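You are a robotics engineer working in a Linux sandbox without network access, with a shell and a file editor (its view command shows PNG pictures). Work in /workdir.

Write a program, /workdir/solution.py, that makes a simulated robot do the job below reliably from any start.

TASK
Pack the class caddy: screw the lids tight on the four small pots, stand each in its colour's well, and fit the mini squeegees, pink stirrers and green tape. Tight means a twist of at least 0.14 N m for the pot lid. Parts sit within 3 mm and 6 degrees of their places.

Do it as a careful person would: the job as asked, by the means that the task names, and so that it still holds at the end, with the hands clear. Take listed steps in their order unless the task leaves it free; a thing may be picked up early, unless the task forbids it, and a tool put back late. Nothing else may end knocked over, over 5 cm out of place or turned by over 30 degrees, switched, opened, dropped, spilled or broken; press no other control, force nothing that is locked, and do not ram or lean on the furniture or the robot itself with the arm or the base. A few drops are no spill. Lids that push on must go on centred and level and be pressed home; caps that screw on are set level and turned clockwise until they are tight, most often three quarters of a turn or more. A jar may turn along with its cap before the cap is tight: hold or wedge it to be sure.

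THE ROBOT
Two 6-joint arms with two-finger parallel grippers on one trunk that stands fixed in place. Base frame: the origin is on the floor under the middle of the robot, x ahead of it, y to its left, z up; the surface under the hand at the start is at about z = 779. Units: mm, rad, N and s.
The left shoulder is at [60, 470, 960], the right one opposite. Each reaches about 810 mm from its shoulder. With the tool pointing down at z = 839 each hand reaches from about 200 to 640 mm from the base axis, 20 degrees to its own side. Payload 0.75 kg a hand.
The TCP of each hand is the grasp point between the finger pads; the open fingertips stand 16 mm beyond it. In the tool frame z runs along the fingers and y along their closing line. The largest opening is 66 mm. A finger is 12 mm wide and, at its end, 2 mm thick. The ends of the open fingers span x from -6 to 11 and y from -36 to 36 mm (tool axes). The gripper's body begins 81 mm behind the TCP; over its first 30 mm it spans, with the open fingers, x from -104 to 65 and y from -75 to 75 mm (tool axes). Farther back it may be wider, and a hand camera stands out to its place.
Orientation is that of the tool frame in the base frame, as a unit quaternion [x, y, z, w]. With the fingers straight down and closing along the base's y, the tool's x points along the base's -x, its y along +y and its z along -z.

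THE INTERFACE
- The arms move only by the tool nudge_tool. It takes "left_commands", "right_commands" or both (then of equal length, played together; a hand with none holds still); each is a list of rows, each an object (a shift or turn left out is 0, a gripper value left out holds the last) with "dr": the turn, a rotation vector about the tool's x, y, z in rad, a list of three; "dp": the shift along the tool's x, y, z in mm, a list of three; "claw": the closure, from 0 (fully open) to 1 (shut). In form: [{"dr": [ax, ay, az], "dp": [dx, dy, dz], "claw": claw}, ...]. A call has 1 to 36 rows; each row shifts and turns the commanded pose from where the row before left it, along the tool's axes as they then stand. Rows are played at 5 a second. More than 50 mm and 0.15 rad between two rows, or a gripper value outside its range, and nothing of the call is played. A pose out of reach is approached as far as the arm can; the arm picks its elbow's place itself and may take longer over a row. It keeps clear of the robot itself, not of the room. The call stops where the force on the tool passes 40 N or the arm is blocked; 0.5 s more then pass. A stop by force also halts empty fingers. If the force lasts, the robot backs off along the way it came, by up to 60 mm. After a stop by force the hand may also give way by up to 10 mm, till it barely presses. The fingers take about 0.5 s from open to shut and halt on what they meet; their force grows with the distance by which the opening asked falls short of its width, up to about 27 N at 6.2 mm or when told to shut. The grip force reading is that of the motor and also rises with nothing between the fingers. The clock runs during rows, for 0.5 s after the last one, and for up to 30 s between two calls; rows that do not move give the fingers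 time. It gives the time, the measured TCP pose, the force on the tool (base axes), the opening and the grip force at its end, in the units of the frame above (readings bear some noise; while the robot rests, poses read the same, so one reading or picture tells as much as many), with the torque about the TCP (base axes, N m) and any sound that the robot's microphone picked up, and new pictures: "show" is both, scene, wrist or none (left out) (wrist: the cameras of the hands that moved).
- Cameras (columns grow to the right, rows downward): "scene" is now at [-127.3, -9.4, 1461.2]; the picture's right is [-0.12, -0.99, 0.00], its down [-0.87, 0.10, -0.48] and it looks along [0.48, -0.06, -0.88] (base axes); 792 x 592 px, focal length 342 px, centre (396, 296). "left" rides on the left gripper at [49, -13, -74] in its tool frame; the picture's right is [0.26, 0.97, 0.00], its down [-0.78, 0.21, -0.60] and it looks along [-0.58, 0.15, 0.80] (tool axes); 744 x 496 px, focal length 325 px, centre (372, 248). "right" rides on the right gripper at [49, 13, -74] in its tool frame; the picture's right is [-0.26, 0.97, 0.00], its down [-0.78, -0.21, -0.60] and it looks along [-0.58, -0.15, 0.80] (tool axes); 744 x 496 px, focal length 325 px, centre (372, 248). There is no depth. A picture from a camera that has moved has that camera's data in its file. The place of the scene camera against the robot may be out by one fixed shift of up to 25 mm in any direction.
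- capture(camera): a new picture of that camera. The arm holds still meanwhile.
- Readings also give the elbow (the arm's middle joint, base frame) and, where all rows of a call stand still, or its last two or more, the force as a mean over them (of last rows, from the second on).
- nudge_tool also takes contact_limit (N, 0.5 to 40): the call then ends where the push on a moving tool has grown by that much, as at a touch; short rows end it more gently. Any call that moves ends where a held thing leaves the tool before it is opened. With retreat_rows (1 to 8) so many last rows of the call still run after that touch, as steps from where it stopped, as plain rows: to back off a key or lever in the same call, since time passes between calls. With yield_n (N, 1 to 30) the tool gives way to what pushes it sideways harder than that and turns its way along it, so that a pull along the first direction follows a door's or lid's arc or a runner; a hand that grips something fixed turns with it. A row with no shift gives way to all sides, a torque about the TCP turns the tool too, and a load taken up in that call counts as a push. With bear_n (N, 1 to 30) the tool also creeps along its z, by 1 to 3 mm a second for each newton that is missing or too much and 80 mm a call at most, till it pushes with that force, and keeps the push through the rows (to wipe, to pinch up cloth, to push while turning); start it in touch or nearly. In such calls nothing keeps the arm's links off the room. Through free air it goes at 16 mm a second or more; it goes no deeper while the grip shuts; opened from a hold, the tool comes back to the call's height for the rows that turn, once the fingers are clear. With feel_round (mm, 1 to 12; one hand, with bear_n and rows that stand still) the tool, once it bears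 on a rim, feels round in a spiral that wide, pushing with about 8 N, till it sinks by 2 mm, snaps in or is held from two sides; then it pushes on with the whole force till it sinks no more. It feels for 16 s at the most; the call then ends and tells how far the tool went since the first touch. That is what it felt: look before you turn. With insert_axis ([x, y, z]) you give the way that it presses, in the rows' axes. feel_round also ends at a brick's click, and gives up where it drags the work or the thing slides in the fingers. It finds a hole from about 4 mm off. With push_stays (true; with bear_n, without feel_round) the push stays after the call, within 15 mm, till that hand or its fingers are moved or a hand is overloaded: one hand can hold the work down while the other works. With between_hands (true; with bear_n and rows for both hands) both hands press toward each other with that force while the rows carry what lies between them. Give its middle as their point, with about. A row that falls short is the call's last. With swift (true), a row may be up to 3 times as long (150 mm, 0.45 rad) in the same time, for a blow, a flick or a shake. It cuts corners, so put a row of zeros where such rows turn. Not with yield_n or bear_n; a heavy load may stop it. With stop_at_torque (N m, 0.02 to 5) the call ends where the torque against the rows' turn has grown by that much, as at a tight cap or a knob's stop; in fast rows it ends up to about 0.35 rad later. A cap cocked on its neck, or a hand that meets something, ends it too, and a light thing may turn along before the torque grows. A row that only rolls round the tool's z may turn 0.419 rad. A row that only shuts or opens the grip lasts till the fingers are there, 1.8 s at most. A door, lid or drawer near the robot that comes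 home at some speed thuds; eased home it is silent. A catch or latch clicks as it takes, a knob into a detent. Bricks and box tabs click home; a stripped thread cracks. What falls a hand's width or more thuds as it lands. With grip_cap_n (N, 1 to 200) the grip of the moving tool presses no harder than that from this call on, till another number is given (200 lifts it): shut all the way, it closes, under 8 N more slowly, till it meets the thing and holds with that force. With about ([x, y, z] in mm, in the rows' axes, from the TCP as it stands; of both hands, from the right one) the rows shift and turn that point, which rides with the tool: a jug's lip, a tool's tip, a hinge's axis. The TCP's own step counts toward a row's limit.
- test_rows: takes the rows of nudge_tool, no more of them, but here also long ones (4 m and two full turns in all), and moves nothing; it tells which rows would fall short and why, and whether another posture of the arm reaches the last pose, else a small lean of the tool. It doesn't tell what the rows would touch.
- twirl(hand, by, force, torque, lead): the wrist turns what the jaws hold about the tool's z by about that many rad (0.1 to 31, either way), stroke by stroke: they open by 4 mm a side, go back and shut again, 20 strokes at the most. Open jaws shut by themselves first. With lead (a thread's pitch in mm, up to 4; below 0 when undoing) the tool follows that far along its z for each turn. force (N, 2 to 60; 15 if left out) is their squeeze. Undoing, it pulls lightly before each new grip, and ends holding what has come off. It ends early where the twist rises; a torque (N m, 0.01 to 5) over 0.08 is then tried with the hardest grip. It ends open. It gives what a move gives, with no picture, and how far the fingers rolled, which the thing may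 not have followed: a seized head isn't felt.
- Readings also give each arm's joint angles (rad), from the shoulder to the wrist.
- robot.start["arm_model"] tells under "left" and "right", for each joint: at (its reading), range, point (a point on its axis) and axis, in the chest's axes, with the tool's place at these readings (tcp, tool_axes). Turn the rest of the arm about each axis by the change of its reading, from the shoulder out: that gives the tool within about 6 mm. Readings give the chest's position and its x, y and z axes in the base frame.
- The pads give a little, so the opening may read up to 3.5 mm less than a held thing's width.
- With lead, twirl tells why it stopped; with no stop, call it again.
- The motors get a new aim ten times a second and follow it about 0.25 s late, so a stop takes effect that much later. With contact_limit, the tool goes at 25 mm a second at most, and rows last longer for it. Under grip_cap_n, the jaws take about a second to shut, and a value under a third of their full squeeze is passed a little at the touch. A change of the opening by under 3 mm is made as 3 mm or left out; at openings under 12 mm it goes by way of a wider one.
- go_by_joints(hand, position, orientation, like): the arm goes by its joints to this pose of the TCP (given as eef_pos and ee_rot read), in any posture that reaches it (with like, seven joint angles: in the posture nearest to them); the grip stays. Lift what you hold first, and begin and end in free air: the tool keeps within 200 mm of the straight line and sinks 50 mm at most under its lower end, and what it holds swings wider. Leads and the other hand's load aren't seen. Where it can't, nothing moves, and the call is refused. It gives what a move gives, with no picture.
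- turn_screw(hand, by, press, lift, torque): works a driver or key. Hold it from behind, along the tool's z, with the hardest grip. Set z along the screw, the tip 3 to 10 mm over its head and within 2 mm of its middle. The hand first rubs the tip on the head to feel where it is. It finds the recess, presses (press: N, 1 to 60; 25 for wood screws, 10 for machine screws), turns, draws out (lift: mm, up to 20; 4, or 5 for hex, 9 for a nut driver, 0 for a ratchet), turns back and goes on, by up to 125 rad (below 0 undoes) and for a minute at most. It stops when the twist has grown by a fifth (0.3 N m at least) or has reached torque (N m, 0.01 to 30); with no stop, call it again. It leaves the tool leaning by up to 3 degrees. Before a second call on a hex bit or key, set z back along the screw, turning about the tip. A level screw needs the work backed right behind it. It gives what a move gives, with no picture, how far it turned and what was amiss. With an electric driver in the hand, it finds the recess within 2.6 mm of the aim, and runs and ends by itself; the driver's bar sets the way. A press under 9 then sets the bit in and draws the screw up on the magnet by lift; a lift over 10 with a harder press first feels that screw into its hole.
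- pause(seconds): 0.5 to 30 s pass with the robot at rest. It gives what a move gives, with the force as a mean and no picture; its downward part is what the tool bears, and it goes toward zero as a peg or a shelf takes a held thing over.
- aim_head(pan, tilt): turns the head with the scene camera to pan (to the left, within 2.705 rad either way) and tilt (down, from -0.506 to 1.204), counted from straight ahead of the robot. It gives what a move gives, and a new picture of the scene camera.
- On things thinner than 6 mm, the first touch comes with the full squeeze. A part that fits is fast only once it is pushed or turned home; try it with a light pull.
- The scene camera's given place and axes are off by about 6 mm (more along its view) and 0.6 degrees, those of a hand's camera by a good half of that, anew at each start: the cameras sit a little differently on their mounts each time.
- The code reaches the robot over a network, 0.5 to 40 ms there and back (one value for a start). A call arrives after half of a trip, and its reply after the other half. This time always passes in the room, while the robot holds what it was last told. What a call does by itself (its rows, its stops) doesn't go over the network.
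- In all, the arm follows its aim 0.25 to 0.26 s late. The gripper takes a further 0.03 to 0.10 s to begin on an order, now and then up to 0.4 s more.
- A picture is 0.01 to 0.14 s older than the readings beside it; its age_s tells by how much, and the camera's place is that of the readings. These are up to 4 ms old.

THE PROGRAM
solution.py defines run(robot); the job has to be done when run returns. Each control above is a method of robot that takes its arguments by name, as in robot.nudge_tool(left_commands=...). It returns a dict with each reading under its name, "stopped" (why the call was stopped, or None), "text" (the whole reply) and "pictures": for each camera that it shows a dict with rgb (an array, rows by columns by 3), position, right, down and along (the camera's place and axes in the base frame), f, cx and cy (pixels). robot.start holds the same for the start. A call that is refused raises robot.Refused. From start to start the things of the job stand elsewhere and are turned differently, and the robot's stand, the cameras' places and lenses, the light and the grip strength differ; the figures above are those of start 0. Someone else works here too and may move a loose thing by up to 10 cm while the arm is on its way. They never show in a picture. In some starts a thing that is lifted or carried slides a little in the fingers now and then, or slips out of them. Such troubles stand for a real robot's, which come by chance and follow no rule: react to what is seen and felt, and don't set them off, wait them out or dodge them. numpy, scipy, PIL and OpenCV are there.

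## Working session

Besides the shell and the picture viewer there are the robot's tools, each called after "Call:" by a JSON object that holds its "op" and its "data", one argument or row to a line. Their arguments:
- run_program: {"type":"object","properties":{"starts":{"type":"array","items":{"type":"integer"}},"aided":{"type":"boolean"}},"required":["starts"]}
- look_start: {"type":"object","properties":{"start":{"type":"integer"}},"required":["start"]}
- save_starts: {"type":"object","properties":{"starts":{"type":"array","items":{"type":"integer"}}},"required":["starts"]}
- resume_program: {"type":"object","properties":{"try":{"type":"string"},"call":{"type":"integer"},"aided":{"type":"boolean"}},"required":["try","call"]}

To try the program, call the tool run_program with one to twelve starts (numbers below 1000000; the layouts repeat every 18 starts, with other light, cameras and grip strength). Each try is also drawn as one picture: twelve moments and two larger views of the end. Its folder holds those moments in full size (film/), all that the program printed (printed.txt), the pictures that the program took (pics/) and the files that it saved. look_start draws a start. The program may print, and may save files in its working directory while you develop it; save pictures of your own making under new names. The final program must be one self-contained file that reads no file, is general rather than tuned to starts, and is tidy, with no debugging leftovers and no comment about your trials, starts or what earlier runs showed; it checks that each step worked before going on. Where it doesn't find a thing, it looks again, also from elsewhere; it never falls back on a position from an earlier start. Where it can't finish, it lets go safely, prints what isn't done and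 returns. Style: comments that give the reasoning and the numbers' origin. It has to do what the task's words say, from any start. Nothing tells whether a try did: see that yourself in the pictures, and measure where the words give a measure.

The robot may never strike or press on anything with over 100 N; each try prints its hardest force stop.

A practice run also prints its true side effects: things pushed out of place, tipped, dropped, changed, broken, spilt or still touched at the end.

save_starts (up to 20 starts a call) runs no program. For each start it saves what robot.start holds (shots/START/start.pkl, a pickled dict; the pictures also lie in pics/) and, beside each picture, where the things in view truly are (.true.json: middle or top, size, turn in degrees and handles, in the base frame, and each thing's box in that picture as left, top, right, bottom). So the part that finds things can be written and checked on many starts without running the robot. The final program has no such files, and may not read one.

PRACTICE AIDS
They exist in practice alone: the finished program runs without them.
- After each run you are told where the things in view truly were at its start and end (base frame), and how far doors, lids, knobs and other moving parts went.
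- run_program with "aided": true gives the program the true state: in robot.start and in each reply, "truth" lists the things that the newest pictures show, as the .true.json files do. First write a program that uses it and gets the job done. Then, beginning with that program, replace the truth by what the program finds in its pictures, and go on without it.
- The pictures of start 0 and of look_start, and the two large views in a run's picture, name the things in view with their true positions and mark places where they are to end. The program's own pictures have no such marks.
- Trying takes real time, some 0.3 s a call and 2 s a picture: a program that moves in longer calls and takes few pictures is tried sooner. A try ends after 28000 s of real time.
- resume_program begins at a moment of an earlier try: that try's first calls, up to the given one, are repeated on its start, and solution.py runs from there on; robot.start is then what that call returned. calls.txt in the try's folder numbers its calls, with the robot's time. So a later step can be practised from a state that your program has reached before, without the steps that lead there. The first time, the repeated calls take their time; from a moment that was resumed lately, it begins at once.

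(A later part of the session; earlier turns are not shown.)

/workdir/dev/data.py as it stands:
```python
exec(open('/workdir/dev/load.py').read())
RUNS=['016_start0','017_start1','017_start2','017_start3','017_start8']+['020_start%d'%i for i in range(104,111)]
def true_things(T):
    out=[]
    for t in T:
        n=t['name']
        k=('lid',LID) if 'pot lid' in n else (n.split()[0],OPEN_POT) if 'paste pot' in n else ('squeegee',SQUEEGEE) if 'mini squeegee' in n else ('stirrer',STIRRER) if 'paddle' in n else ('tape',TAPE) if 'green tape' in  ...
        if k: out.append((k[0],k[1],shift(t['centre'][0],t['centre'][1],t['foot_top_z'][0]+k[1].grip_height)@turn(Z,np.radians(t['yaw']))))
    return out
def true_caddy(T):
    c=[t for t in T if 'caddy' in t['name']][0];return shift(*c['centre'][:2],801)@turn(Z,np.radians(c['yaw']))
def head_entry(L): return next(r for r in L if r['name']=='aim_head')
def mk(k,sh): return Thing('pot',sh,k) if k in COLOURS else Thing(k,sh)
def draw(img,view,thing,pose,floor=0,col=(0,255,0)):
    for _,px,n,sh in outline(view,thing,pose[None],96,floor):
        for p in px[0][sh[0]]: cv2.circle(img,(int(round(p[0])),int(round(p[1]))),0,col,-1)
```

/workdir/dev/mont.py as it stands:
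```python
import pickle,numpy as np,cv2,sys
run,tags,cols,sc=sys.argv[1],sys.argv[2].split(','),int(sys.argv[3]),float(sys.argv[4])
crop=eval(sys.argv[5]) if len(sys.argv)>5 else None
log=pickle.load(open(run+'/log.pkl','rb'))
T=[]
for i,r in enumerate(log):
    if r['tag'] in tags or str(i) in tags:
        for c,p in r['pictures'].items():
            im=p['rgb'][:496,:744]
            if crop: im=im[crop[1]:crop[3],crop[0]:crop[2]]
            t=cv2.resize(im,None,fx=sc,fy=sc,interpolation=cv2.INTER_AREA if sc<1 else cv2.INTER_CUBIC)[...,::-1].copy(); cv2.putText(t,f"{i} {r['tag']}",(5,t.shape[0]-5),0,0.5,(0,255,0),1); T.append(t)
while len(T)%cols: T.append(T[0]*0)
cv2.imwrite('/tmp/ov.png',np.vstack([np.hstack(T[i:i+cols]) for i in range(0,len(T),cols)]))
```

Call:
{"op": "run_program", "data": {
  "starts": [300,301,302,303,304,305,306,307,308,309,310,311]
}}

```text
start 300: the program ran to its end; ended at 821 s after 574 calls; force stops 0; side effects: none; picture: runs/052_start300/film.png
truly, at the start (base frame, mm): class caddy middle [489.0, -127.0, 800.0], turned -83.0 degrees; red paste pot middle [366.0, 144.0, 797.0], turned 43.0 degrees; yellow paste pot middle [538.0, 63.0, 797.0], turned 13.0 degrees; white paste pot middle [303.0, 53.0, 797.0], turned -28.0 degrees; blue paste pot middle [392.0, 60.0, 797.0], turned -62.0 degrees; mini squeegee middle [462.0, -330.0, 810.0], turned -88.0 degrees; paddle stirrer middle [464.0, -387.0, 826.0], turned -88.0 degrees; mini squeegee middle [512.0, -328.0, 810.0], turned -88.0 degrees; paddle stirrer middle [514.0, -385.0, 826.0], turned -88.0 degrees; green tape roll middle [352.0, -407.0, 786.0], turned -163.0 degrees; pot lid middle [362.0, -85.0, 785.0], turned 1.0 degrees; pot lid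 middle [289.0, -73.0, 785.0], turned -9.0 degrees; pot lid middle [359.0, -169.0, 785.0], turned -63.0 degrees; pot lid middle [319.0, -285.0, 785.0], turned -107.0 degrees; drying block middle [488.0, -353.0, 793.0], turned -88.0 degrees; backing sheet middle [722.0, -40.0, 779.0], its own corners [[572.0, 190.0, 779.0], [572.0, -270.0, 779.0], [872.0, -270.0, 779.0], [872.0, 190.0, 779.0]], 100% lying open
truly, at the end (base frame, mm): class caddy middle [489.0, -127.0, 800.0], turned -83.0 degrees; red paste pot middle [451.0, -41.0, 804.0], turned 164.0 degrees; yellow paste pot middle [457.0, -100.0, 804.0], turned 39.0 degrees; white paste pot middle [465.0, -159.0, 804.0], turned 90.0 degrees; blue paste pot middle [472.0, -219.0, 804.0], turned 63.0 degrees; mini squeegee middle [516.0, -29.0, 812.0], turned -83.0 degrees; paddle stirrer middle [538.0, -225.0, 828.0], turned -83.0 degrees; mini squeegee middle [522.0, -78.0, 812.0], turned -83.0 degrees; paddle stirrer middle [534.0, -191.0, 828.0], turned -83.0 degrees; green tape roll middle [528.0, -138.0, 808.0], turned 121.0 degrees; pot lid middle [457.0, -100.0, 819.0], turned 75.0 degrees; pot lid middle [451.0, -41.0, 819.0], turned 64.0 degrees; pot lid middle [472.0, -219.0, 819.0], turned 75.0 degrees; pot lid middle [465.0, -159.0, 819.0], turned -79.0 degrees; drying block middle [487.0, -354.0, 793.0], turned -88.0 degrees

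start 301: the program ran to its end; ended at 889 s after 610 calls; force stops 0; side effects: none; picture: runs/052_start301/film.png
truly, at the start (base frame, mm): class caddy middle [483.0, -39.0, 800.0], turned -92.0 degrees; red paste pot middle [312.0, 125.0, 797.0], turned -12.0 degrees; yellow paste pot middle [465.0, 185.0, 797.0], turned -96.0 degrees; white paste pot middle [385.0, 154.0, 797.0], turned -158.0 degrees; blue paste pot middle [345.0, 33.0, 797.0], turned 48.0 degrees; mini squeegee middle [447.0, -223.0, 810.0], turned -104.0 degrees; paddle stirrer middle [434.0, -278.0, 826.0], turned -104.0 degrees; mini squeegee middle [496.0, -235.0, 810.0], turned -104.0 degrees; paddle stirrer middle [482.0, -290.0, 826.0], turned -104.0 degrees; green tape roll middle [466.0, -411.0, 786.0], turned -62.0 degrees; pot lid middle [532.0, 172.0, 785.0], turned -4.0 degrees; pot lid middle [348.0, -339.0, 785.0], turned 24.0 degrees; pot lid middle [327.0, -90.0, 785.0], turned -39.0 degrees; pot lid middle [331.0, -265.0, 785.0], turned -96.0 degrees; drying block middle [466.0, -252.0, 793.0], turned -104.0 degrees; backing sheet middle [722.0, 10.0, 779.0], its own corners [[572.0, 240.0, 779.0], [572.0, -220.0, 779.0], [872.0, -220.0, 779.0], [872.0, 240.0, 779.0]], 100% lying open
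truly, at the end (base frame, mm): class caddy middle [482.0, -39.0, 800.0], turned -92.0 degrees; red paste pot middle [458.0, 52.0, 804.0], turned 65.0 degrees; yellow paste pot middle [455.0, -9.0, 804.0], turned -7.0 degrees; white paste pot middle [453.0, -68.0, 804.0], turned 178.0 degrees; blue paste pot middle [451.0, -128.0, 804.0], turned 97.0 degrees; mini squeegee middle [522.0, 54.0, 812.0], turned -92.0 degrees; paddle stirrer middle [517.0, -143.0, 828.0], turned 88.0 degrees; mini squeegee middle [523.0, 4.0, 812.0], turned -92.0 degrees; paddle stirrer middle [517.0, -108.0, 828.0], turned -92.0 degrees; green tape roll middle [520.0, -56.0, 808.0], turned -154.0 degrees; pot lid middle [458.0, 52.0, 819.0], turned 79.0 degrees; pot lid middle [451.0, -128.0, 819.0], turned 146.0 degrees; pot lid middle [455.0, -9.0, 819.0], turned 131.0 degrees; pot lid middle [453.0, -68.0, 819.0], turned -164.0 degrees; drying block middle [464.0, -253.0, 793.0], turned -103.0 degrees

start 302: the program ran to its end; ended at 954 s after 678 calls; force stops 0; side effects: none; picture: runs/052_start302/film.png
truly, at the start (base frame, mm): class caddy middle [470.0, -17.0, 800.0], turned -96.0 degrees; red paste pot middle [425.0, 160.0, 797.0], turned -110.0 degrees; yellow paste pot middle [570.0, 244.0, 797.0], turned -107.0 degrees; white paste pot middle [410.0, 246.0, 797.0], turned 159.0 degrees; blue paste pot middle [565.0, 166.0, 797.0], turned -52.0 degrees; mini squeegee middle [509.0, -194.0, 810.0], turned -96.0 degrees; paddle stirrer middle [503.0, -250.0, 826.0], turned -96.0 degrees; mini squeegee middle [559.0, -199.0, 810.0], turned -96.0 degrees; paddle stirrer middle [553.0, -256.0, 826.0], turned -96.0 degrees; green tape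 roll middle [459.0, -348.0, 786.0], turned -153.0 degrees; pot lid middle [328.0, 78.0, 785.0], turned -56.0 degrees; pot lid middle [348.0, 169.0, 785.0], turned -135.0 degrees; pot lid middle [402.0, -198.0, 785.0], turned -129.0 degrees; pot lid middle [346.0, -4.0, 785.0], turned -82.0 degrees; drying block middle [532.0, -220.0, 793.0], turned -96.0 degrees
truly, at the end (base frame, mm): class caddy middle [470.0, -17.0, 800.0], turned -96.0 degrees; red paste pot middle [453.0, 76.0, 804.0], turned 22.0 degrees; yellow paste pot middle [446.0, 16.0, 804.0], turned -26.0 degrees; white paste pot middle [440.0, -44.0, 804.0], turned 24.0 degrees; blue paste pot middle [433.0, -103.0, 804.0], turned 108.0 degrees; mini squeegee middle [519.0, 74.0, 812.0], turned -96.0 degrees; paddle stirrer middle [495.0, -122.0, 829.0], turned -97.0 degrees; mini squeegee middle [512.0, 24.0, 812.0], turned -96.0 degrees; paddle stirrer middle [500.0, -88.0, 828.0], turned -96.0 degrees; green tape roll middle [506.0, -37.0, 808.0], turned 54.0 degrees; pot lid middle [453.0, 76.0, 819.0], turned 127.0 degrees; pot lid middle [446.0, 16.0, 819.0], turned 47.0 degrees; pot lid middle [433.0, -103.0, 819.0], turned -128.0 degrees; pot lid middle [440.0, -44.0, 819.0], turned -166.0 degrees; drying block middle [533.0, -220.0, 793.0], turned -97.0 degrees
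fit a squeegee at -45 mm: the squeegee does not sit right
fit a tape at +15 mm: the right hand missed the tape

start 303: the program ran to its end; ended at 907 s after 619 calls; force stops 0; side effects: none; picture: runs/052_start303/film.png
truly, at the start (base frame, mm): class caddy middle [526.0, -11.0, 800.0], turned -91.0 degrees; red paste pot middle [454.0, 163.0, 797.0], turned -20.0 degrees; yellow paste pot middle [474.0, 242.0, 797.0], turned 145.0 degrees; white paste pot middle [365.0, 197.0, 797.0], turned -124.0 degrees; blue paste pot middle [580.0, 168.0, 797.0], turned -72.0 degrees; mini squeegee middle [470.0, -199.0, 810.0], turned -94.0 degrees; paddle stirrer middle [466.0, -256.0, 826.0], turned -94.0 degrees; mini squeegee middle [520.0, -203.0, 810.0], turned -94.0 degrees; paddle stirrer middle [516.0, -260.0, 826.0], turned -94.0 degrees; green tape roll middle [379.0, -246.0, 786.0], turned 89.0 degrees; pot lid middle [354.0, 8.0, 785.0], turned 11.0 degrees; pot lid middle [380.0, -169.0, 785.0], turned 17.0 degrees; pot lid middle [362.0, -84.0, 785.0], turned -102.0 degrees; pot lid middle [427.0, -336.0, 785.0], turned -143.0 degrees; drying block middle [493.0, -225.0, 793.0], turned -94.0 degrees
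truly, at the end (base frame, mm): class caddy middle [526.0, -11.0, 800.0], turned -91.0 degrees; red paste pot middle [501.0, 80.0, 804.0], turned 104.0 degrees; yellow paste pot middle [498.0, 19.0, 804.0], turned -116.0 degrees; white paste pot middle [498.0, -40.0, 804.0], turned 96.0 degrees; blue paste pot middle [497.0, -99.0, 804.0], turned -32.0 degrees; mini squeegee middle [566.0, 83.0, 812.0], turned -92.0 degrees; paddle stirrer middle [561.0, -115.0, 828.0], turned -93.0 degrees; mini squeegee middle [565.0, 33.0, 812.0], turned -91.0 degrees; paddle stirrer middle [562.0, -79.0, 828.0], turned -93.0 degrees; green tape roll middle [563.0, -26.0, 808.0], turned 178.0 degrees; pot lid middle [501.0, 80.0, 819.0], turned -71.0 degrees; pot lid middle [497.0, -99.0, 819.0], turned 142.0 degrees; pot lid middle [498.0, 19.0, 819.0], turned 176.0 degrees; pot lid middle [498.0, -40.0, 819.0], turned -62.0 degrees; drying block middle [494.0, -225.0, 793.0], turned -94.0 degrees
shut the blue pot for packing: the left arm has no free way

start 304: the program ran to its end; ended at 1094 s after 798 calls; force stops 0; side effects: none; picture: runs/052_start304/film.png
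truly, at the start (base frame, mm): class caddy middle [476.0, 79.0, 800.0], turned -83.0 degrees; red paste pot middle [370.0, 267.0, 797.0], turned -97.0 degrees; yellow paste pot middle [482.0, 340.0, 797.0], turned 164.0 degrees; white paste pot middle [301.0, 188.0, 797.0], turned -140.0 degrees; blue paste pot middle [498.0, 262.0, 797.0], turned -72.0 degrees; mini squeegee middle [422.0, -102.0, 810.0], turned -86.0 degrees; paddle stirrer middle [425.0, -159.0, 826.0], turned -86.0 degrees; mini squeegee middle [472.0, -98.0, 810.0], turned -86.0 degrees; paddle stirrer middle [475.0, -155.0, 826.0], turned -86.0 degrees; green tape roll middle [458.0, -229.0, 786.0], turned 61.0 degrees; pot lid middle [345.0, 340.0, 785.0], turned 126.0 degrees; pot lid middle [303.0, 43.0, 785.0], turned -97.0 degrees; pot lid middle [350.0, -88.0, 785.0], turned -67.0 degrees; pot lid middle [332.0, -169.0, 785.0], turned 175.0 degrees; drying block middle [448.0, -124.0, 793.0], turned -86.0 degrees
truly, at the end (base frame, mm): class caddy middle [440.0, 78.0, 800.0], turned -83.0 degrees; red paste pot middle [400.0, 163.0, 804.0], turned -32.0 degrees; yellow paste pot middle [408.0, 104.0, 804.0], turned 157.0 degrees; white paste pot middle [416.0, 45.0, 804.0], turned -36.0 degrees; blue paste pot middle [423.0, -15.0, 804.0], turned -13.0 degrees; mini squeegee middle [465.0, 177.0, 812.0], turned -83.0 degrees; paddle stirrer middle [490.0, -19.0, 828.0], turned -83.0 degrees; mini squeegee middle [473.0, 127.0, 812.0], turned -83.0 degrees; paddle stirrer middle [486.0, 15.0, 828.0], turned -85.0 degrees; green tape roll middle [479.0, 67.0, 808.0], turned 68.0 degrees; pot lid middle [408.0, 104.0, 819.0], turned -159.0 degrees; pot lid middle [400.0, 163.0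, 819.0], turned 115.0 degrees; pot lid middle [416.0, 45.0, 819.0], turned -177.0 degrees; pot lid middle [423.0, -15.0, 819.0], turned 69.0 degrees; drying block middle [449.0, -124.0, 793.0], turned -86.0 degrees
fit a squeegee at -95 mm: the squeegee does not sit right
fit a squeegee at -95 mm: the squeegee does not sit right
fit a squeegee at -95 mm: the squeegee does not sit right
fit a stirrer at +103 mm: the stirrer does not sit right
inspect the caddy: not everything sits right

start 305: the program ran to its end; ended at 1144 s after 823 calls; force stops 0; side effects: none; picture: runs/052_start305/film.png
truly, at the start (base frame, mm): class caddy middle [520.0, 21.0, 800.0], turned -92.0 degrees; red paste pot middle [427.0, 199.0, 797.0], turned -115.0 degrees; yellow paste pot middle [411.0, 269.0, 797.0], turned 97.0 degrees; white paste pot middle [558.0, 289.0, 797.0], turned 140.0 degrees; blue paste pot middle [591.0, 192.0, 797.0], turned 87.0 degrees; mini squeegee middle [471.0, -199.0, 810.0], turned -88.0 degrees; paddle stirrer middle [473.0, -256.0, 826.0], turned -88.0 degrees; mini squeegee middle [521.0, -197.0, 810.0], turned -88.0 degrees; paddle stirrer middle [523.0, -254.0, 826.0], turned -88.0 degrees; green tape roll middle [358.0, -304.0, 786.0], turned 122.0 degrees; pot lid middle [338.0, 171.0, 785.0], turned 105.0 degrees; pot lid middle [322.0, 278.0, 785.0], turned -67.0 degrees; pot lid middle [363.0, -48.0, 785.0], turned -76.0 degrees; pot lid middle [379.0, 71.0, 785.0], turned 151.0 degrees; drying block middle [497.0, -222.0, 793.0], turned -88.0 degrees
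truly, at the end (base frame, mm): class caddy middle [484.0, 22.0, 800.0], turned -92.0 degrees; red paste pot middle [461.0, 113.0, 804.0], turned -2.0 degrees; yellow paste pot middle [458.0, 53.0, 804.0], turned 178.0 degrees; white paste pot middle [456.0, -7.0, 804.0], turned -171.0 degrees; blue paste pot middle [453.0, -67.0, 804.0], turned -45.0 degrees; mini squeegee middle [526.0, 116.0, 812.0], turned -92.0 degrees; paddle stirrer middle [518.0, -83.0, 828.0], turned -90.0 degrees; mini squeegee middle [524.0, 66.0, 812.0], turned -92.0 degrees; paddle stirrer middle [520.0, -47.0, 828.0], turned -97.0 degrees; green tape roll middle [522.0, 5.0, 808.0], turned -136.0 degrees; pot lid middle [458.0, 53.0, 819.0], turned -53.0 degrees; pot lid middle [456.0, -7.0, 819.0], turned 73.0 degrees; pot lid middle [453.0, -67.0, 819.0], turned 126.0 degrees; pot lid middle [461.0, 113.0, 819.0], turned -53.0 degrees; drying block middle [497.0, -221.0, 793.0], turned -88.0 degrees
fit a squeegee at -95 mm: the squeegee does not sit right
fit a squeegee at -45 mm: the squeegee does not sit right
fit a squeegee at -45 mm: the squeegee does not sit right
fit a squeegee at -45 mm: the squeegee does not sit right
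inspect the caddy: not everything sits right
fit a squeegee at -45 mm: the squeegee does not sit right
inspect the caddy: not everything sits right

start 306: the program ran to its end; ended at 953 s after 702 calls; force stops 0; side effects: none; picture: runs/052_start306/film.png
truly, at the start (base frame, mm): class caddy middle [438.0, 44.0, 800.0], turned -97.0 degrees; red paste pot middle [280.0, 167.0, 797.0], turned 171.0 degrees; yellow paste pot middle [415.0, 285.0, 797.0], turned -96.0 degrees; white paste pot middle [312.0, 288.0, 797.0], turned -155.0 degrees; blue paste pot middle [489.0, 253.0, 797.0], turned -1.0 degrees; mini squeegee middle [400.0, -193.0, 810.0], turned -100.0 degrees; paddle stirrer middle [390.0, -249.0, 826.0], turned -100.0 degrees; mini squeegee middle [449.0, -202.0, 810.0], turned -100.0 degrees; paddle stirrer middle [439.0, -258.0, 826.0], turned -100.0 degrees; green tape roll middle [266.0, -225.0, 786.0], turned -122.0 degrees; pot lid middle [281.0, 90.0, 785.0], turned -164.0 degrees; pot lid middle [219.0, -5.0, 785.0], turned -126.0 degrees; pot lid middle [235.0, 234.0, 785.0], turned 173.0 degrees; pot lid middle [279.0, -95.0, 785.0], turned -61.0 degrees; drying block middle [421.0, -221.0, 793.0], turned -100.0 degrees; backing sheet middle [672.0, 110.0, 779.0], its own corners [[522.0, 340.0, 779.0], [522.0, -120.0, 779.0], [822.0, -120.0, 779.0], [822.0, 340.0, 779.0]], 100% lying open
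truly, at the end (base frame, mm): class caddy middle [439.0, 43.0, 800.0], turned -97.0 degrees; red paste pot middle [422.0, 136.0, 804.0], turned -106.0 degrees; yellow paste pot middle [414.0, 77.0, 804.0], turned -99.0 degrees; white paste pot middle [408.0, 16.0, 804.0], turned -28.0 degrees; blue paste pot middle [400.0, -43.0, 804.0], turned -94.0 degrees; mini squeegee middle [486.0, 133.0, 812.0], turned -96.0 degrees; paddle stirrer middle [464.0, -64.0, 828.0], turned -96.0 degrees; mini squeegee middle [482.0, 83.0, 812.0], turned 83.0 degrees; paddle stirrer middle [470.0, -29.0, 829.0], turned -95.0 degrees; green tape roll middle [475.0, 24.0, 808.0], turned 83.0 degrees; pot lid middle [414.0, 77.0, 819.0], turned -56.0 degrees; pot lid middle [422.0, 136.0, 819.0], turned -2.0 degrees; pot lid middle [408.0, 16.0, 819.0], turned -3.0 degrees; pot lid middle [400.0, -43.0, 819.0], turned -58.0 degrees; drying block middle [420.0, -221.0, 793.0], turned -101.0 degrees; screen transfer middle [703.0, -450.0, 789.0], its own corners [[556.0, -222.0, 789.0], [556.0, -679.0, 789.0], [850.0, -679.0, 789.0], [850.0, -222.0, 789.0]], 99% lying open
shut the yellow pot for packing: the left hand missed the lid
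shut the yellow pot for packing: stopped in row 7 (left hand): the held thing left the tool; the commanded pose is now the measured one

start 307: the program ran to its end; ended at 1011 s after 690 calls; force stops 0; side effects: none; picture: runs/052_start307/film.png
truly, at the start (base frame, mm): class caddy middle [465.0, -65.0, 800.0], turned -90.0 degrees; red paste pot middle [334.0, 108.0, 797.0], turned -61.0 degrees; yellow paste pot middle [480.0, 191.0, 797.0], turned -166.0 degrees; white paste pot middle [347.0, 184.0, 797.0], turned 91.0 degrees; blue paste pot middle [461.0, 118.0, 797.0], turned -71.0 degrees; mini squeegee middle [383.0, -259.0, 810.0], turned -94.0 degrees; paddle stirrer middle [379.0, -316.0, 826.0], turned -94.0 degrees; mini squeegee middle [433.0, -263.0, 810.0], turned -94.0 degrees; paddle stirrer middle [428.0, -320.0, 826.0], turned -94.0 degrees; green tape roll middle [547.0, -300.0, 787.0], turned 97.0 degrees; pot lid middle [315.0, 6.0, 785.0], turned 123.0 degrees; pot lid middle [331.0, -161.0, 785.0], turned -115.0 degrees; pot lid middle [305.0, -301.0, 785.0], turned 82.0 degrees; pot lid middle [449.0, -395.0, 785.0], turned -136.0 degrees; drying block middle [406.0, -285.0, 793.0], turned -94.0 degrees
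truly, at the end (base frame, mm): class caddy middle [465.0, -65.0, 800.0], turned -90.0 degrees; red paste pot middle [437.0, 26.0, 804.0], turned 149.0 degrees; yellow paste pot middle [438.0, -34.0, 804.0], turned -96.0 degrees; white paste pot middle [438.0, -95.0, 804.0], turned -36.0 degrees; blue paste pot middle [438.0, -154.0, 804.0], turned 96.0 degrees; mini squeegee middle [504.0, 31.0, 812.0], turned -90.0 degrees; paddle stirrer middle [504.0, -132.0, 828.0], turned -91.0 degrees; mini squeegee middle [502.0, -19.0, 812.0], turned 91.0 degrees; paddle stirrer middle [503.0, -168.0, 828.0], turned -90.0 degrees; green tape roll middle [504.0, -81.0, 808.0], turned 28.0 degrees; pot lid middle [437.0, 26.0, 819.0], turned 10.0 degrees; pot lid middle [438.0, -34.0, 819.0], turned -16.0 degrees; pot lid middle [438.0, -154.0, 819.0], turned 135.0 degrees; pot lid middle [438.0, -95.0, 819.0], turned 68.0 degrees; drying block middle [405.0, -288.0, 793.0], turned -94.0 degrees
inspect the caddy: not everything sits right
inspect the caddy: not everything sits right
inspect the caddy: not everything sits right
inspect the caddy: not everything sits right
inspect the caddy: not everything sits right

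start 308: the program ran to its end; ended at 959 s after 658 calls; force stops 0; side effects: none; picture: runs/052_start308/film.png
truly, at the start (base frame, mm): class caddy middle [540.0, 20.0, 800.0], turned -85.0 degrees; red paste pot middle [421.0, 46.0, 797.0], turned -177.0 degrees; yellow paste pot middle [583.0, 302.0, 797.0], turned -30.0 degrees; white paste pot middle [436.0, 270.0, 797.0], turned 74.0 degrees; blue paste pot middle [546.0, 225.0, 797.0], turned -104.0 degrees; mini squeegee middle [485.0, -153.0, 810.0], turned -90.0 degrees; paddle stirrer middle [485.0, -210.0, 826.0], turned -90.0 degrees; mini squeegee middle [535.0, -153.0, 810.0], turned -90.0 degrees; paddle stirrer middle [535.0, -210.0, 826.0], turned -90.0 degrees; green tape roll middle [462.0, -286.0, 786.0], turned -60.0 degrees; pot lid middle [323.0, 81.0, 785.0], turned -29.0 degrees; pot lid middle [407.0, 192.0, 785.0], turned -20.0 degrees; pot lid middle [369.0, -44.0, 785.0], turned -91.0 degrees; pot lid middle [367.0, -207.0, 785.0], turned 177.0 degrees; drying block middle [510.0, -177.0, 793.0], turned -90.0 degrees
truly, at the end (base frame, mm): class caddy middle [524.0, 24.0, 800.0], turned -84.0 degrees; red paste pot middle [487.0, 110.0, 804.0], turned -41.0 degrees; yellow paste pot middle [492.0, 52.0, 804.0], turned 28.0 degrees; white paste pot middle [500.0, -9.0, 804.0], turned 176.0 degrees; blue paste pot middle [505.0, -69.0, 804.0], turned 180.0 degrees; mini squeegee middle [553.0, 122.0, 812.0], turned -84.0 degrees; paddle stirrer middle [572.0, -75.0, 828.0], turned -84.0 degrees; mini squeegee middle [558.0, 72.0, 812.0], turned -84.0 degrees; paddle stirrer middle [570.0, -40.0, 829.0], turned -87.0 degrees; green tape roll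 middle [564.0, 12.0, 808.0], turned 171.0 degrees; pot lid middle [492.0, 52.0, 819.0], turned 104.0 degrees; pot lid middle [487.0, 110.0, 819.0], turned -169.0 degrees; pot lid middle [500.0, -9.0, 819.0], turned 58.0 degrees; pot lid middle [505.0, -69.0, 819.0], turned -138.0 degrees; drying block middle [511.0, -177.0, 793.0], turned -90.0 degrees
shut the white pot for packing: the right hand missed the lid

start 309: the program ran to its end; ended at 929 s after 662 calls; force stops 0; side effects: none; picture: runs/052_start309/film.png
truly, at the start (base frame, mm): class caddy middle [516.0, -109.0, 800.0], turned -92.0 degrees; red paste pot middle [375.0, 94.0, 797.0], turned 67.0 degrees; yellow paste pot middle [576.0, 150.0, 797.0], turned -179.0 degrees; white paste pot middle [456.0, 140.0, 797.0], turned -111.0 degrees; blue paste pot middle [574.0, 75.0, 797.0], turned -58.0 degrees; mini squeegee middle [490.0, -292.0, 810.0], turned -83.0 degrees; paddle stirrer middle [497.0, -349.0, 826.0], turned -83.0 degrees; mini squeegee middle [540.0, -286.0, 810.0], turned -83.0 degrees; paddle stirrer middle [547.0, -343.0, 826.0], turned -83.0 degrees; green tape roll middle [387.0, -446.0, 786.0], turned -124.0 degrees; pot lid middle [371.0, -26.0, 785.0], turned 10.0 degrees; pot lid middle [383.0, -99.0, 785.0], turned 10.0 degrees; pot lid middle [372.0, -173.0, 785.0], turned -22.0 degrees; pot lid middle [369.0, -287.0, 785.0], turned -110.0 degrees; drying block middle [518.0, -313.0, 793.0], turned -83.0 degrees
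truly, at the end (base frame, mm): class caddy middle [517.0, -109.0, 800.0], turned -91.0 degrees; red paste pot middle [492.0, -18.0, 804.0], turned 150.0 degrees; yellow paste pot middle [491.0, -78.0, 804.0], turned -63.0 degrees; white paste pot middle [489.0, -138.0, 804.0], turned 60.0 degrees; blue paste pot middle [487.0, -199.0, 804.0], turned -87.0 degrees; mini squeegee middle [557.0, -15.0, 812.0], turned -89.0 degrees; paddle stirrer middle [553.0, -178.0, 828.0], turned -92.0 degrees; mini squeegee middle [557.0, -65.0, 812.0], turned -91.0 degrees; paddle stirrer middle [552.0, -213.0, 829.0], turned -92.0 degrees; green tape roll middle [555.0, -125.0, 808.0], turned 131.0 degrees; pot lid middle [492.0, -18.0, 819.0], turned -117.0 degrees; pot lid middle [491.0, -78.0, 819.0], turned -135.0 degrees; pot lid middle [487.0, -199.0, 819.0], turned 61.0 degrees; pot lid middle [489.0, -138.0, 819.0], turned -148.0 degrees; drying block middle [517.0, -313.0, 793.0], turned -83.0 degrees
shut the yellow pot for packing: the fingers met something on their way to the lid
shut the blue pot for packing: the left arm has no free way
fit a squeegee at -45 mm: the squeegee does not sit right

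start 310: the program ran to its end; ended at 898 s after 631 calls; force stops 0; side effects: none; picture: runs/052_start310/film.png
truly, at the start (base frame, mm): class caddy middle [533.0, -71.0, 800.0], turned -100.0 degrees; red paste pot middle [384.0, -208.0, 797.0], turned 99.0 degrees; yellow paste pot middle [564.0, 140.0, 797.0], turned 117.0 degrees; white paste pot middle [394.0, 189.0, 797.0], turned 161.0 degrees; blue paste pot middle [388.0, 106.0, 797.0], turned -32.0 degrees; mini squeegee middle [490.0, -262.0, 810.0], turned -94.0 degrees; paddle stirrer middle [487.0, -319.0, 826.0], turned -94.0 degrees; mini squeegee middle [540.0, -266.0, 810.0], turned -94.0 degrees; paddle stirrer middle [537.0, -322.0, 826.0], turned -94.0 degrees; green tape roll middle [416.0, -302.0, 786.0], turned -116.0 degrees; pot lid middle [392.0, 11.0, 785.0], turned -66.0 degrees; pot lid middle [337.0, -108.0, 785.0], turned -168.0 degrees; pot lid middle [406.0, -105.0, 785.0], turned 79.0 degrees; pot lid middle [402.0, -439.0, 785.0], turned 20.0 degrees; drying block middle [514.0, -288.0, 793.0], turned -94.0 degrees
truly, at the end (base frame, mm): class caddy middle [533.0, -71.0, 800.0], turned -100.0 degrees; red paste pot middle [522.0, 23.0, 804.0], turned -57.0 degrees; yellow paste pot middle [512.0, -36.0, 804.0], turned -158.0 degrees; white paste pot middle [501.0, -95.0, 804.0], turned -96.0 degrees; blue paste pot middle [491.0, -154.0, 804.0], turned 70.0 degrees; mini squeegee middle [586.0, 16.0, 812.0], turned -100.0 degrees; paddle stirrer middle [553.0, -179.0, 828.0], turned 81.0 degrees; mini squeegee middle [580.0, -33.0, 812.0], turned -100.0 degrees; paddle stirrer middle [558.0, -145.0, 828.0], turned -102.0 degrees;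 green tape roll middle [568.0, -93.0, 808.0], turned 129.0 degrees; pot lid middle [512.0, -36.0, 819.0], turned 159.0 degrees; pot lid middle [522.0, 23.0, 819.0], turned 129.0 degrees; pot lid middle [501.0, -95.0, 819.0], turned -12.0 degrees; pot lid middle [491.0, -154.0, 819.0], turned 154.0 degrees; drying block middle [513.0, -287.0, 793.0], turned -94.0 degrees

start 311: the program ran to its end; ended at 849 s after 585 calls; force stops 0; side effects: none; picture: runs/052_start311/film.png
truly, at the start (base frame, mm): class caddy middle [426.0, 33.0, 800.0], turned -86.0 degrees; red paste pot middle [250.0, 214.0, 797.0], turned 46.0 degrees; yellow paste pot middle [443.0, 212.0, 797.0], turned -74.0 degrees; white paste pot middle [444.0, 290.0, 797.0], turned -117.0 degrees; blue paste pot middle [362.0, 224.0, 797.0], turned -128.0 degrees; mini squeegee middle [409.0, -151.0, 810.0], turned -86.0 degrees; paddle stirrer middle [413.0, -208.0, 826.0], turned -86.0 degrees; mini squeegee middle [459.0, -148.0, 810.0], turned -86.0 degrees; paddle stirrer middle [463.0, -205.0, 826.0], turned -86.0 degrees; green tape roll middle [313.0, -201.0, 786.0], turned 175.0 degrees; pot lid middle [275.0, 127.0, 785.0], turned -1.0 degrees; pot lid middle [247.0, 50.0, 785.0], turned 98.0 degrees; pot lid middle [305.0, -28.0, 785.0], turned -135.0 degrees; pot lid middle [266.0, -123.0, 785.0], turned -77.0 degrees; drying block middle [436.0, -174.0, 793.0], turned -86.0 degrees; backing sheet middle [672.0, 110.0, 779.0], its own corners [[522.0, 340.0, 779.0], [522.0, -120.0, 779.0], [822.0, -120.0, 779.0], [822.0, 340.0, 779.0]], 100% lying open
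truly, at the end (base frame, mm): class caddy middle [426.0, 34.0, 800.0], turned -87.0 degrees; red paste pot middle [393.0, 121.0, 804.0], turned 180.0 degrees; yellow paste pot middle [396.0, 62.0, 804.0], turned 63.0 degrees; white paste pot middle [400.0, 1.0, 804.0], turned -15.0 degrees; blue paste pot middle [403.0, -57.0, 804.0], turned -31.0 degrees; mini squeegee middle [457.0, 130.0, 812.0], turned -87.0 degrees; paddle stirrer middle [471.0, -67.0, 828.0], turned 93.0 degrees; mini squeegee middle [460.0, 81.0, 812.0], turned -87.0 degrees; paddle stirrer middle [468.0, -31.0, 828.0], turned -87.0 degrees; green tape roll middle [465.0, 21.0, 808.0], turned 0.0 degrees; pot lid middle [396.0, 62.0, 819.0], turned -168.0 degrees; pot lid middle [393.0, 121.0, 819.0], turned -86.0 degrees; pot lid middle [400.0, 1.0, 819.0], turned 137.0 degrees; pot lid middle [403.0, -57.0, 819.0], turned 115.0 degrees; drying block middle [435.0, -174.0, 793.0], turned -86.0 degrees; screen transfer middle [703.0, -450.0, 789.0], its own corners [[556.0, -222.0, 789.0], [556.0, -679.0, 789.0], [850.0, -679.0, 789.0], [850.0, -222.0, 789.0]], 99% lying open
fit a squeegee at -95 mm: the squeegee is not where it was seen
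```

```bash
cd /workdir; cmp solution.py dev/old/final_052.py && echo same; wc -l solution.py; ls runs | grep 052; ls runs/052_start306; ls dev; cat dev/final.py
```

```text
same
2246 solution.py
052_start300
052_start301
052_start302
052_start303
052_start304
052_start305
052_start306
052_start307
052_start308
052_start309
052_start310
052_start311
calls.txt
film
film.png
pics
printed.txt
solution.py
aims.py
data.py
drops.py
exp
final.py
final.sh
load.py
mk.sh
mont.py
multi.py
old
parts.py
plan_dry.py
plan_world.py
rel.py
rel2.py
rel3.py
rel4.py
sb.sh
see.py
shapefit.py
src
state.py
trace.py
wrap.py
zoom.py
# final.py runs : true end state in the caddy frame, from the log of an aided run
exec(open('/workdir/dev/data.py').read())
for run in sorted(sum([glob.glob('/workdir/runs/'+a) for a in sys.argv[1:]],[])):
    L=loadlog(run);T=[r for r in L if r['name']=='aim_head'][-1].get('truth')
    if not T: continue
    C=true_caddy(T);s=[]
    for t in T:
        c=carry(inverse(C),np.array([t['centre']]))[0]
        if any(k in t['name'] for k in('mini sq','paddle','green tape')): s.append('%s %.0f %.1f z%.0f t%d'%(t['name'][:4],c[0],c[1]-38,c[2],t['tilt']))
    print(run[14:],' | '.join(sorted(s)))
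```

View /workdir/runs/052_start307/film.png

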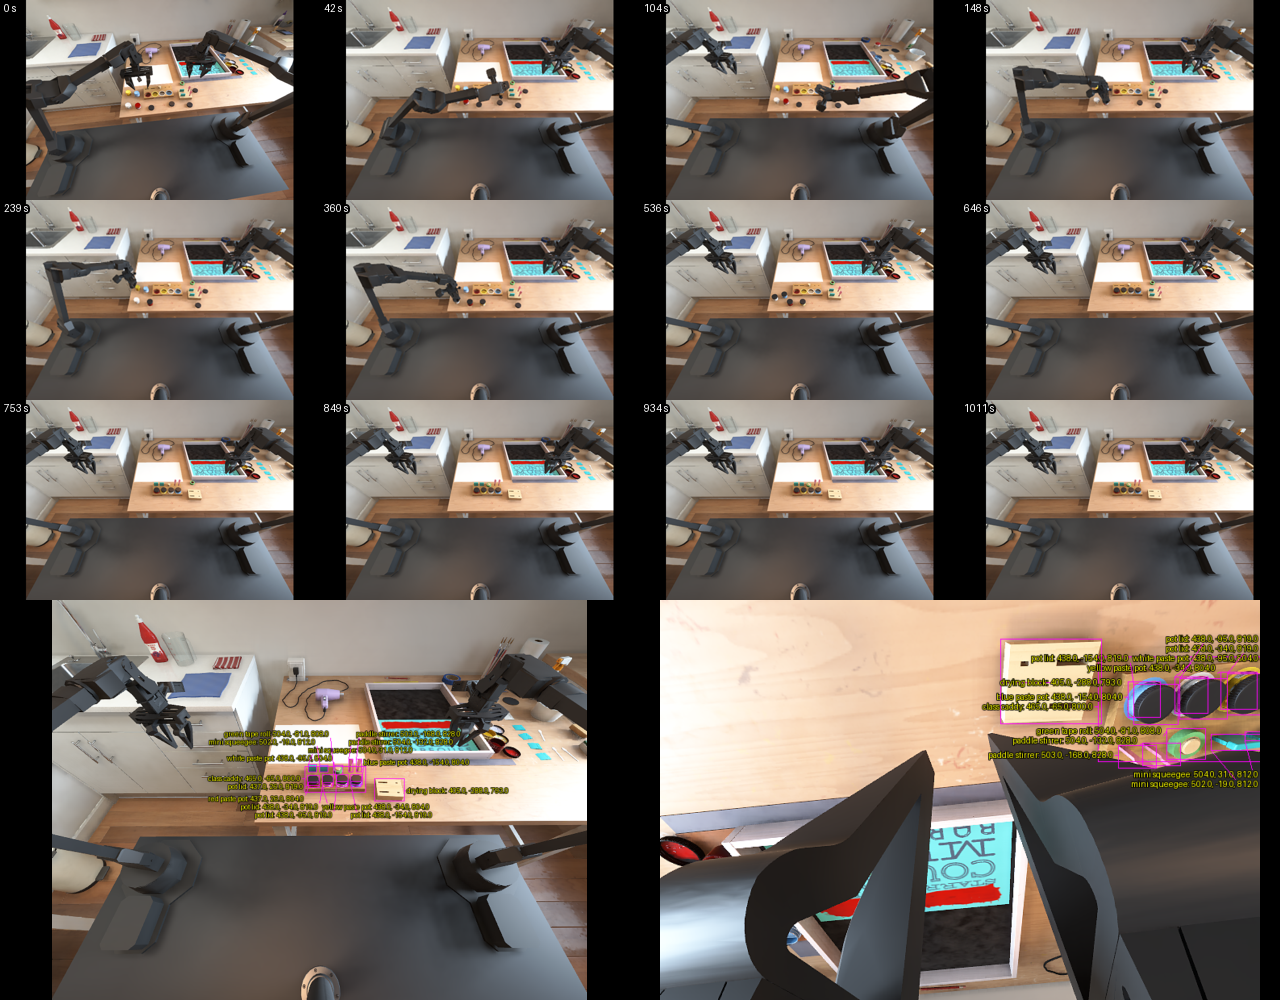

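```bash
cd /workdir; cat runs/052_start307/printed.txt; ls runs/052_start307/pics | wc -l; ls runs/052_start307/pics | tail -40 | tr '\n' ' '; tail -60 runs/052_start307/calls.txt | cut -c1-150; cat /tmp/mont.py
```

```text
inspect the caddy: not everything sits right
inspect the caddy: not everything sits right
inspect the caddy: not everything sits right
inspect the caddy: not everything sits right
inspect the caddy: not everything sits right
254
639_left.json 639_left.png 642_right.json 642_right.png 651_scene.json 651_scene.png 654_right.json 654_right.png 664_right.json 664_right.png 666_scene.json 666_scene.png 668_left.json 668_left.png 671_right.json 671_right.png 680_scene.json 680_scene.png 683_right.json 683_right.png 693_right.json 693_right.png 695_scene.json 695_scene.png 697_left.json 697_left.png 700_right.json 700_right.png 709_scene.json 709_scene.png 712_right.json 712_right.png 722_right.json 722_right.png 724_scene.json 724_scene.png 726_left.json 726_left.png 729_right.json 729_right.png 631 923.1 s capture
632 924.2 s nudge_tool
633 925.0 s go_by_joints
634 925.7 s nudge_tool
635 926.5 s nudge_tool
636 927.6 s nudge_tool
637 929.2 s nudge_tool
638 929.9 s go_by_joints
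639 932.9 s nudge_tool
640 933.9 s aim_head
641 934.9 s nudge_tool
642 940.1 s nudge_tool
643 940.1 s capture
644 941.1 s nudge_tool
645 942.1 s nudge_tool
646 943.2 s nudge_tool
647 943.9 s nudge_tool
648 944.6 s nudge_tool
649 945.4 s nudge_tool
650 946.1 s nudge_tool
651 947.2 s nudge_tool
652 948.8 s nudge_tool
653 948.8 s capture
654 954.0 s nudge_tool
655 955.1 s aim_head
656 958.6 s nudge_tool
657 958.6 s capture
658 962.5 s nudge_tool
659 965.5 s nudge_tool
660 965.5 s capture
661 966.5 s nudge_tool
662 967.3 s go_by_joints
663 968.0 s nudge_tool
664 968.7 s nudge_tool
665 969.9 s nudge_tool
666 971.4 s nudge_tool
667 972.1 s go_by_joints
668 975.1 s nudge_tool
669 976.1 s aim_head
670 977.3 s nudge_tool
671 982.5 s nudge_tool
672 982.5 s capture
673 983.5 s nudge_tool
674 984.5 s nudge_tool
675 985.6 s nudge_tool
676 986.3 s nudge_tool
677 987.0 s nudge_tool
678 987.8 s nudge_tool
679 988.5 s nudge_tool
680 989.6 s nudge_tool
681 991.2 s nudge_tool
682 991.2 s capture
683 996.5 s nudge_tool
684 997.5 s aim_head
685 1001.0 s nudge_tool
686 1001.0 s capture
687 1004.9 s nudge_tool
688 1007.8 s nudge_tool
689 1007.8 s capture
690 1011.1 s nudge_tool
import sys,cv2,numpy as np,glob
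run=sys.argv[1];sc=float(sys.argv[2]);cols=int(sys.argv[3])
T=[]
for n in sys.argv[4:]:
    f=glob.glob('/workdir/runs/%s/pics/%03d_*.png'%(run,int(n)))[0]
    im=cv2.imread(f)
    if 'scene' in f: im=cv2.resize(im[150:417,200:600],(744,496),interpolation=cv2.INTER_CUBIC)
    im=cv2.resize(im,None,fx=sc,fy=sc,interpolation=cv2.INTER_AREA);cv2.putText(im,f.split('/')[-1],(3,14),0,0.5,(255,255,255));T.append(im)
while len(T)%cols: T.append(T[0]*0)
cv2.imwrite('/tmp/ov.png',np.vstack([np.hstack(T[i:i+cols]) for i in range(0,len(T),cols)]))
```

```bash
cd /workdir; wc -l dev/src/*.py; cat dev/src/n_job.py
```

```text
   110 dev/src/a_head.py
   102 dev/src/b_kin.py
   114 dev/src/c_arm.py
   105 dev/src/d_shapes.py
   191 dev/src/e_view.py
    82 dev/src/f_sight.py
   295 dev/src/g_world.py
    84 dev/src/h_calib.py
   108 dev/src/i_close.py
   174 dev/src/i_survey.py
   165 dev/src/j_plan.py
   164 dev/src/k_hands.py
   234 dev/src/l_pack.py
   246 dev/src/m_lids.py
    90 dev/src/n_job.py
  2264 total


# ---------------------------------------------------------------------------------------------
# The job
# ---------------------------------------------------------------------------------------------

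class Job:
    TRIES, ROUNDS = 5, 2

    def __init__(self, robot):
        self.world = World([Arm(robot, side) for side in ("left", "right")])
        self.survey = Survey(robot, self.world)
        self.hands = Hands(self.world)
        self.puller, self.lidder = Puller(self.world), Lidder(self.hands)
        self.setbacks = (Setback, robot.Refused, ValueError)  # the last comes of a search with nothing to choose from
        self.inspected = False

    def open_steps(self):
        """The steps that are not done, in the task's order: their names, and what to call."""
        world = self.world
        steps = [("bring the caddy within reach", self.puller.run)] * (not self.puller.done)
        steps += [(f"shut the {pot.name} for packing", partial(self.lidder.shut, pot)) for pot in world.pots if not pot.tight]
        for things in [[pot] for pot in world.pots if pot.tight] + [world.squeegees, world.stirrers, [world.tape]]:
            steps += [(f"fit a {things[0].name} at {origin(seat)[X]:+.0f} mm", partial(self.pack, things, seat))
                      for seat in things[0].seats if not any(thing.packed and thing.seat is seat for thing in things)]
        return steps + [("inspect the caddy", self.inspect)] * (not self.inspected)

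    def pack(self, things, seat):
        self.inspected = False
        Fitting(self.hands, things, seat).run()

    def inspect(self):
        """Look at each half of the caddy from above, as fitting one thing may have jogged another."""
        world = self.world
        self.hands.hold_nothing_but(None)
        packed = [thing for thing in world.things if thing.packed]
        for side in -1, 1:
            half = [thing for thing in packed if thing.seat is not None and side * origin(thing.seat)[X] > 0]
            middle = shift(side * CADDY_SIZE[X] / 4, 15)
            view = world.look_down_on([world.caddy @ middle] + [thing.pose for thing in half], world.arms, (200, 280))
            if not sight_caddy(view, world, middle):
                raise Setback("the caddy is not where it was seen")
            for thing in half:
                check_seat(world, view, thing, from_above=True)
        if not all(thing.packed for thing in packed):
            raise Setback("not everything sits right")
        self.inspected = True

    def attempt(self, name, *actions):
        """Do some actions. After a setback the hands back off, the empty one first, as it may
        be holding what the other one carries."""
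        try:
            for action in actions:
                action()
            return True
        except self.setbacks as setback:
            print(f"{name}: {setback}")
            say('SETBACK',[f.name for f in traceback.extract_tb(setback.__traceback__)][2:])
        for arm in sorted(self.world.arms, key=lambda arm: arm.load is not None):
            try:
                self.hands.back_off(arm)
            except self.setbacks as setback:
                print(f"backing off: {setback}")
        return False

    def work(self):
        failures = Counter()
        for allowed in self.TRIES * np.arange(1, self.ROUNDS + 1):
            while steps := [step for step in self.open_steps() if failures[step[0]] < allowed]:
                name, action = steps[0]
                say(name)
                failures[name] += not self.attempt(name, self.survey.update, action)

    def clear_hands(self):
        self.hands.hold_nothing_but(None)
        for arm in self.world.arms:
            self.world.park(arm)

    def run(self):
        for arm in self.world.arms:
            arm.agree_on_aim()
        if any(self.attempt("find the caddy", self.survey.begin) for _ in range(self.TRIES)):
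            self.work()
        any(self.attempt("clear the hands", self.clear_hands) for _ in range(self.TRIES))
        for name, _ in self.open_steps():
            print("Not done:", name)


def run(robot):
    Job(robot).run()
```

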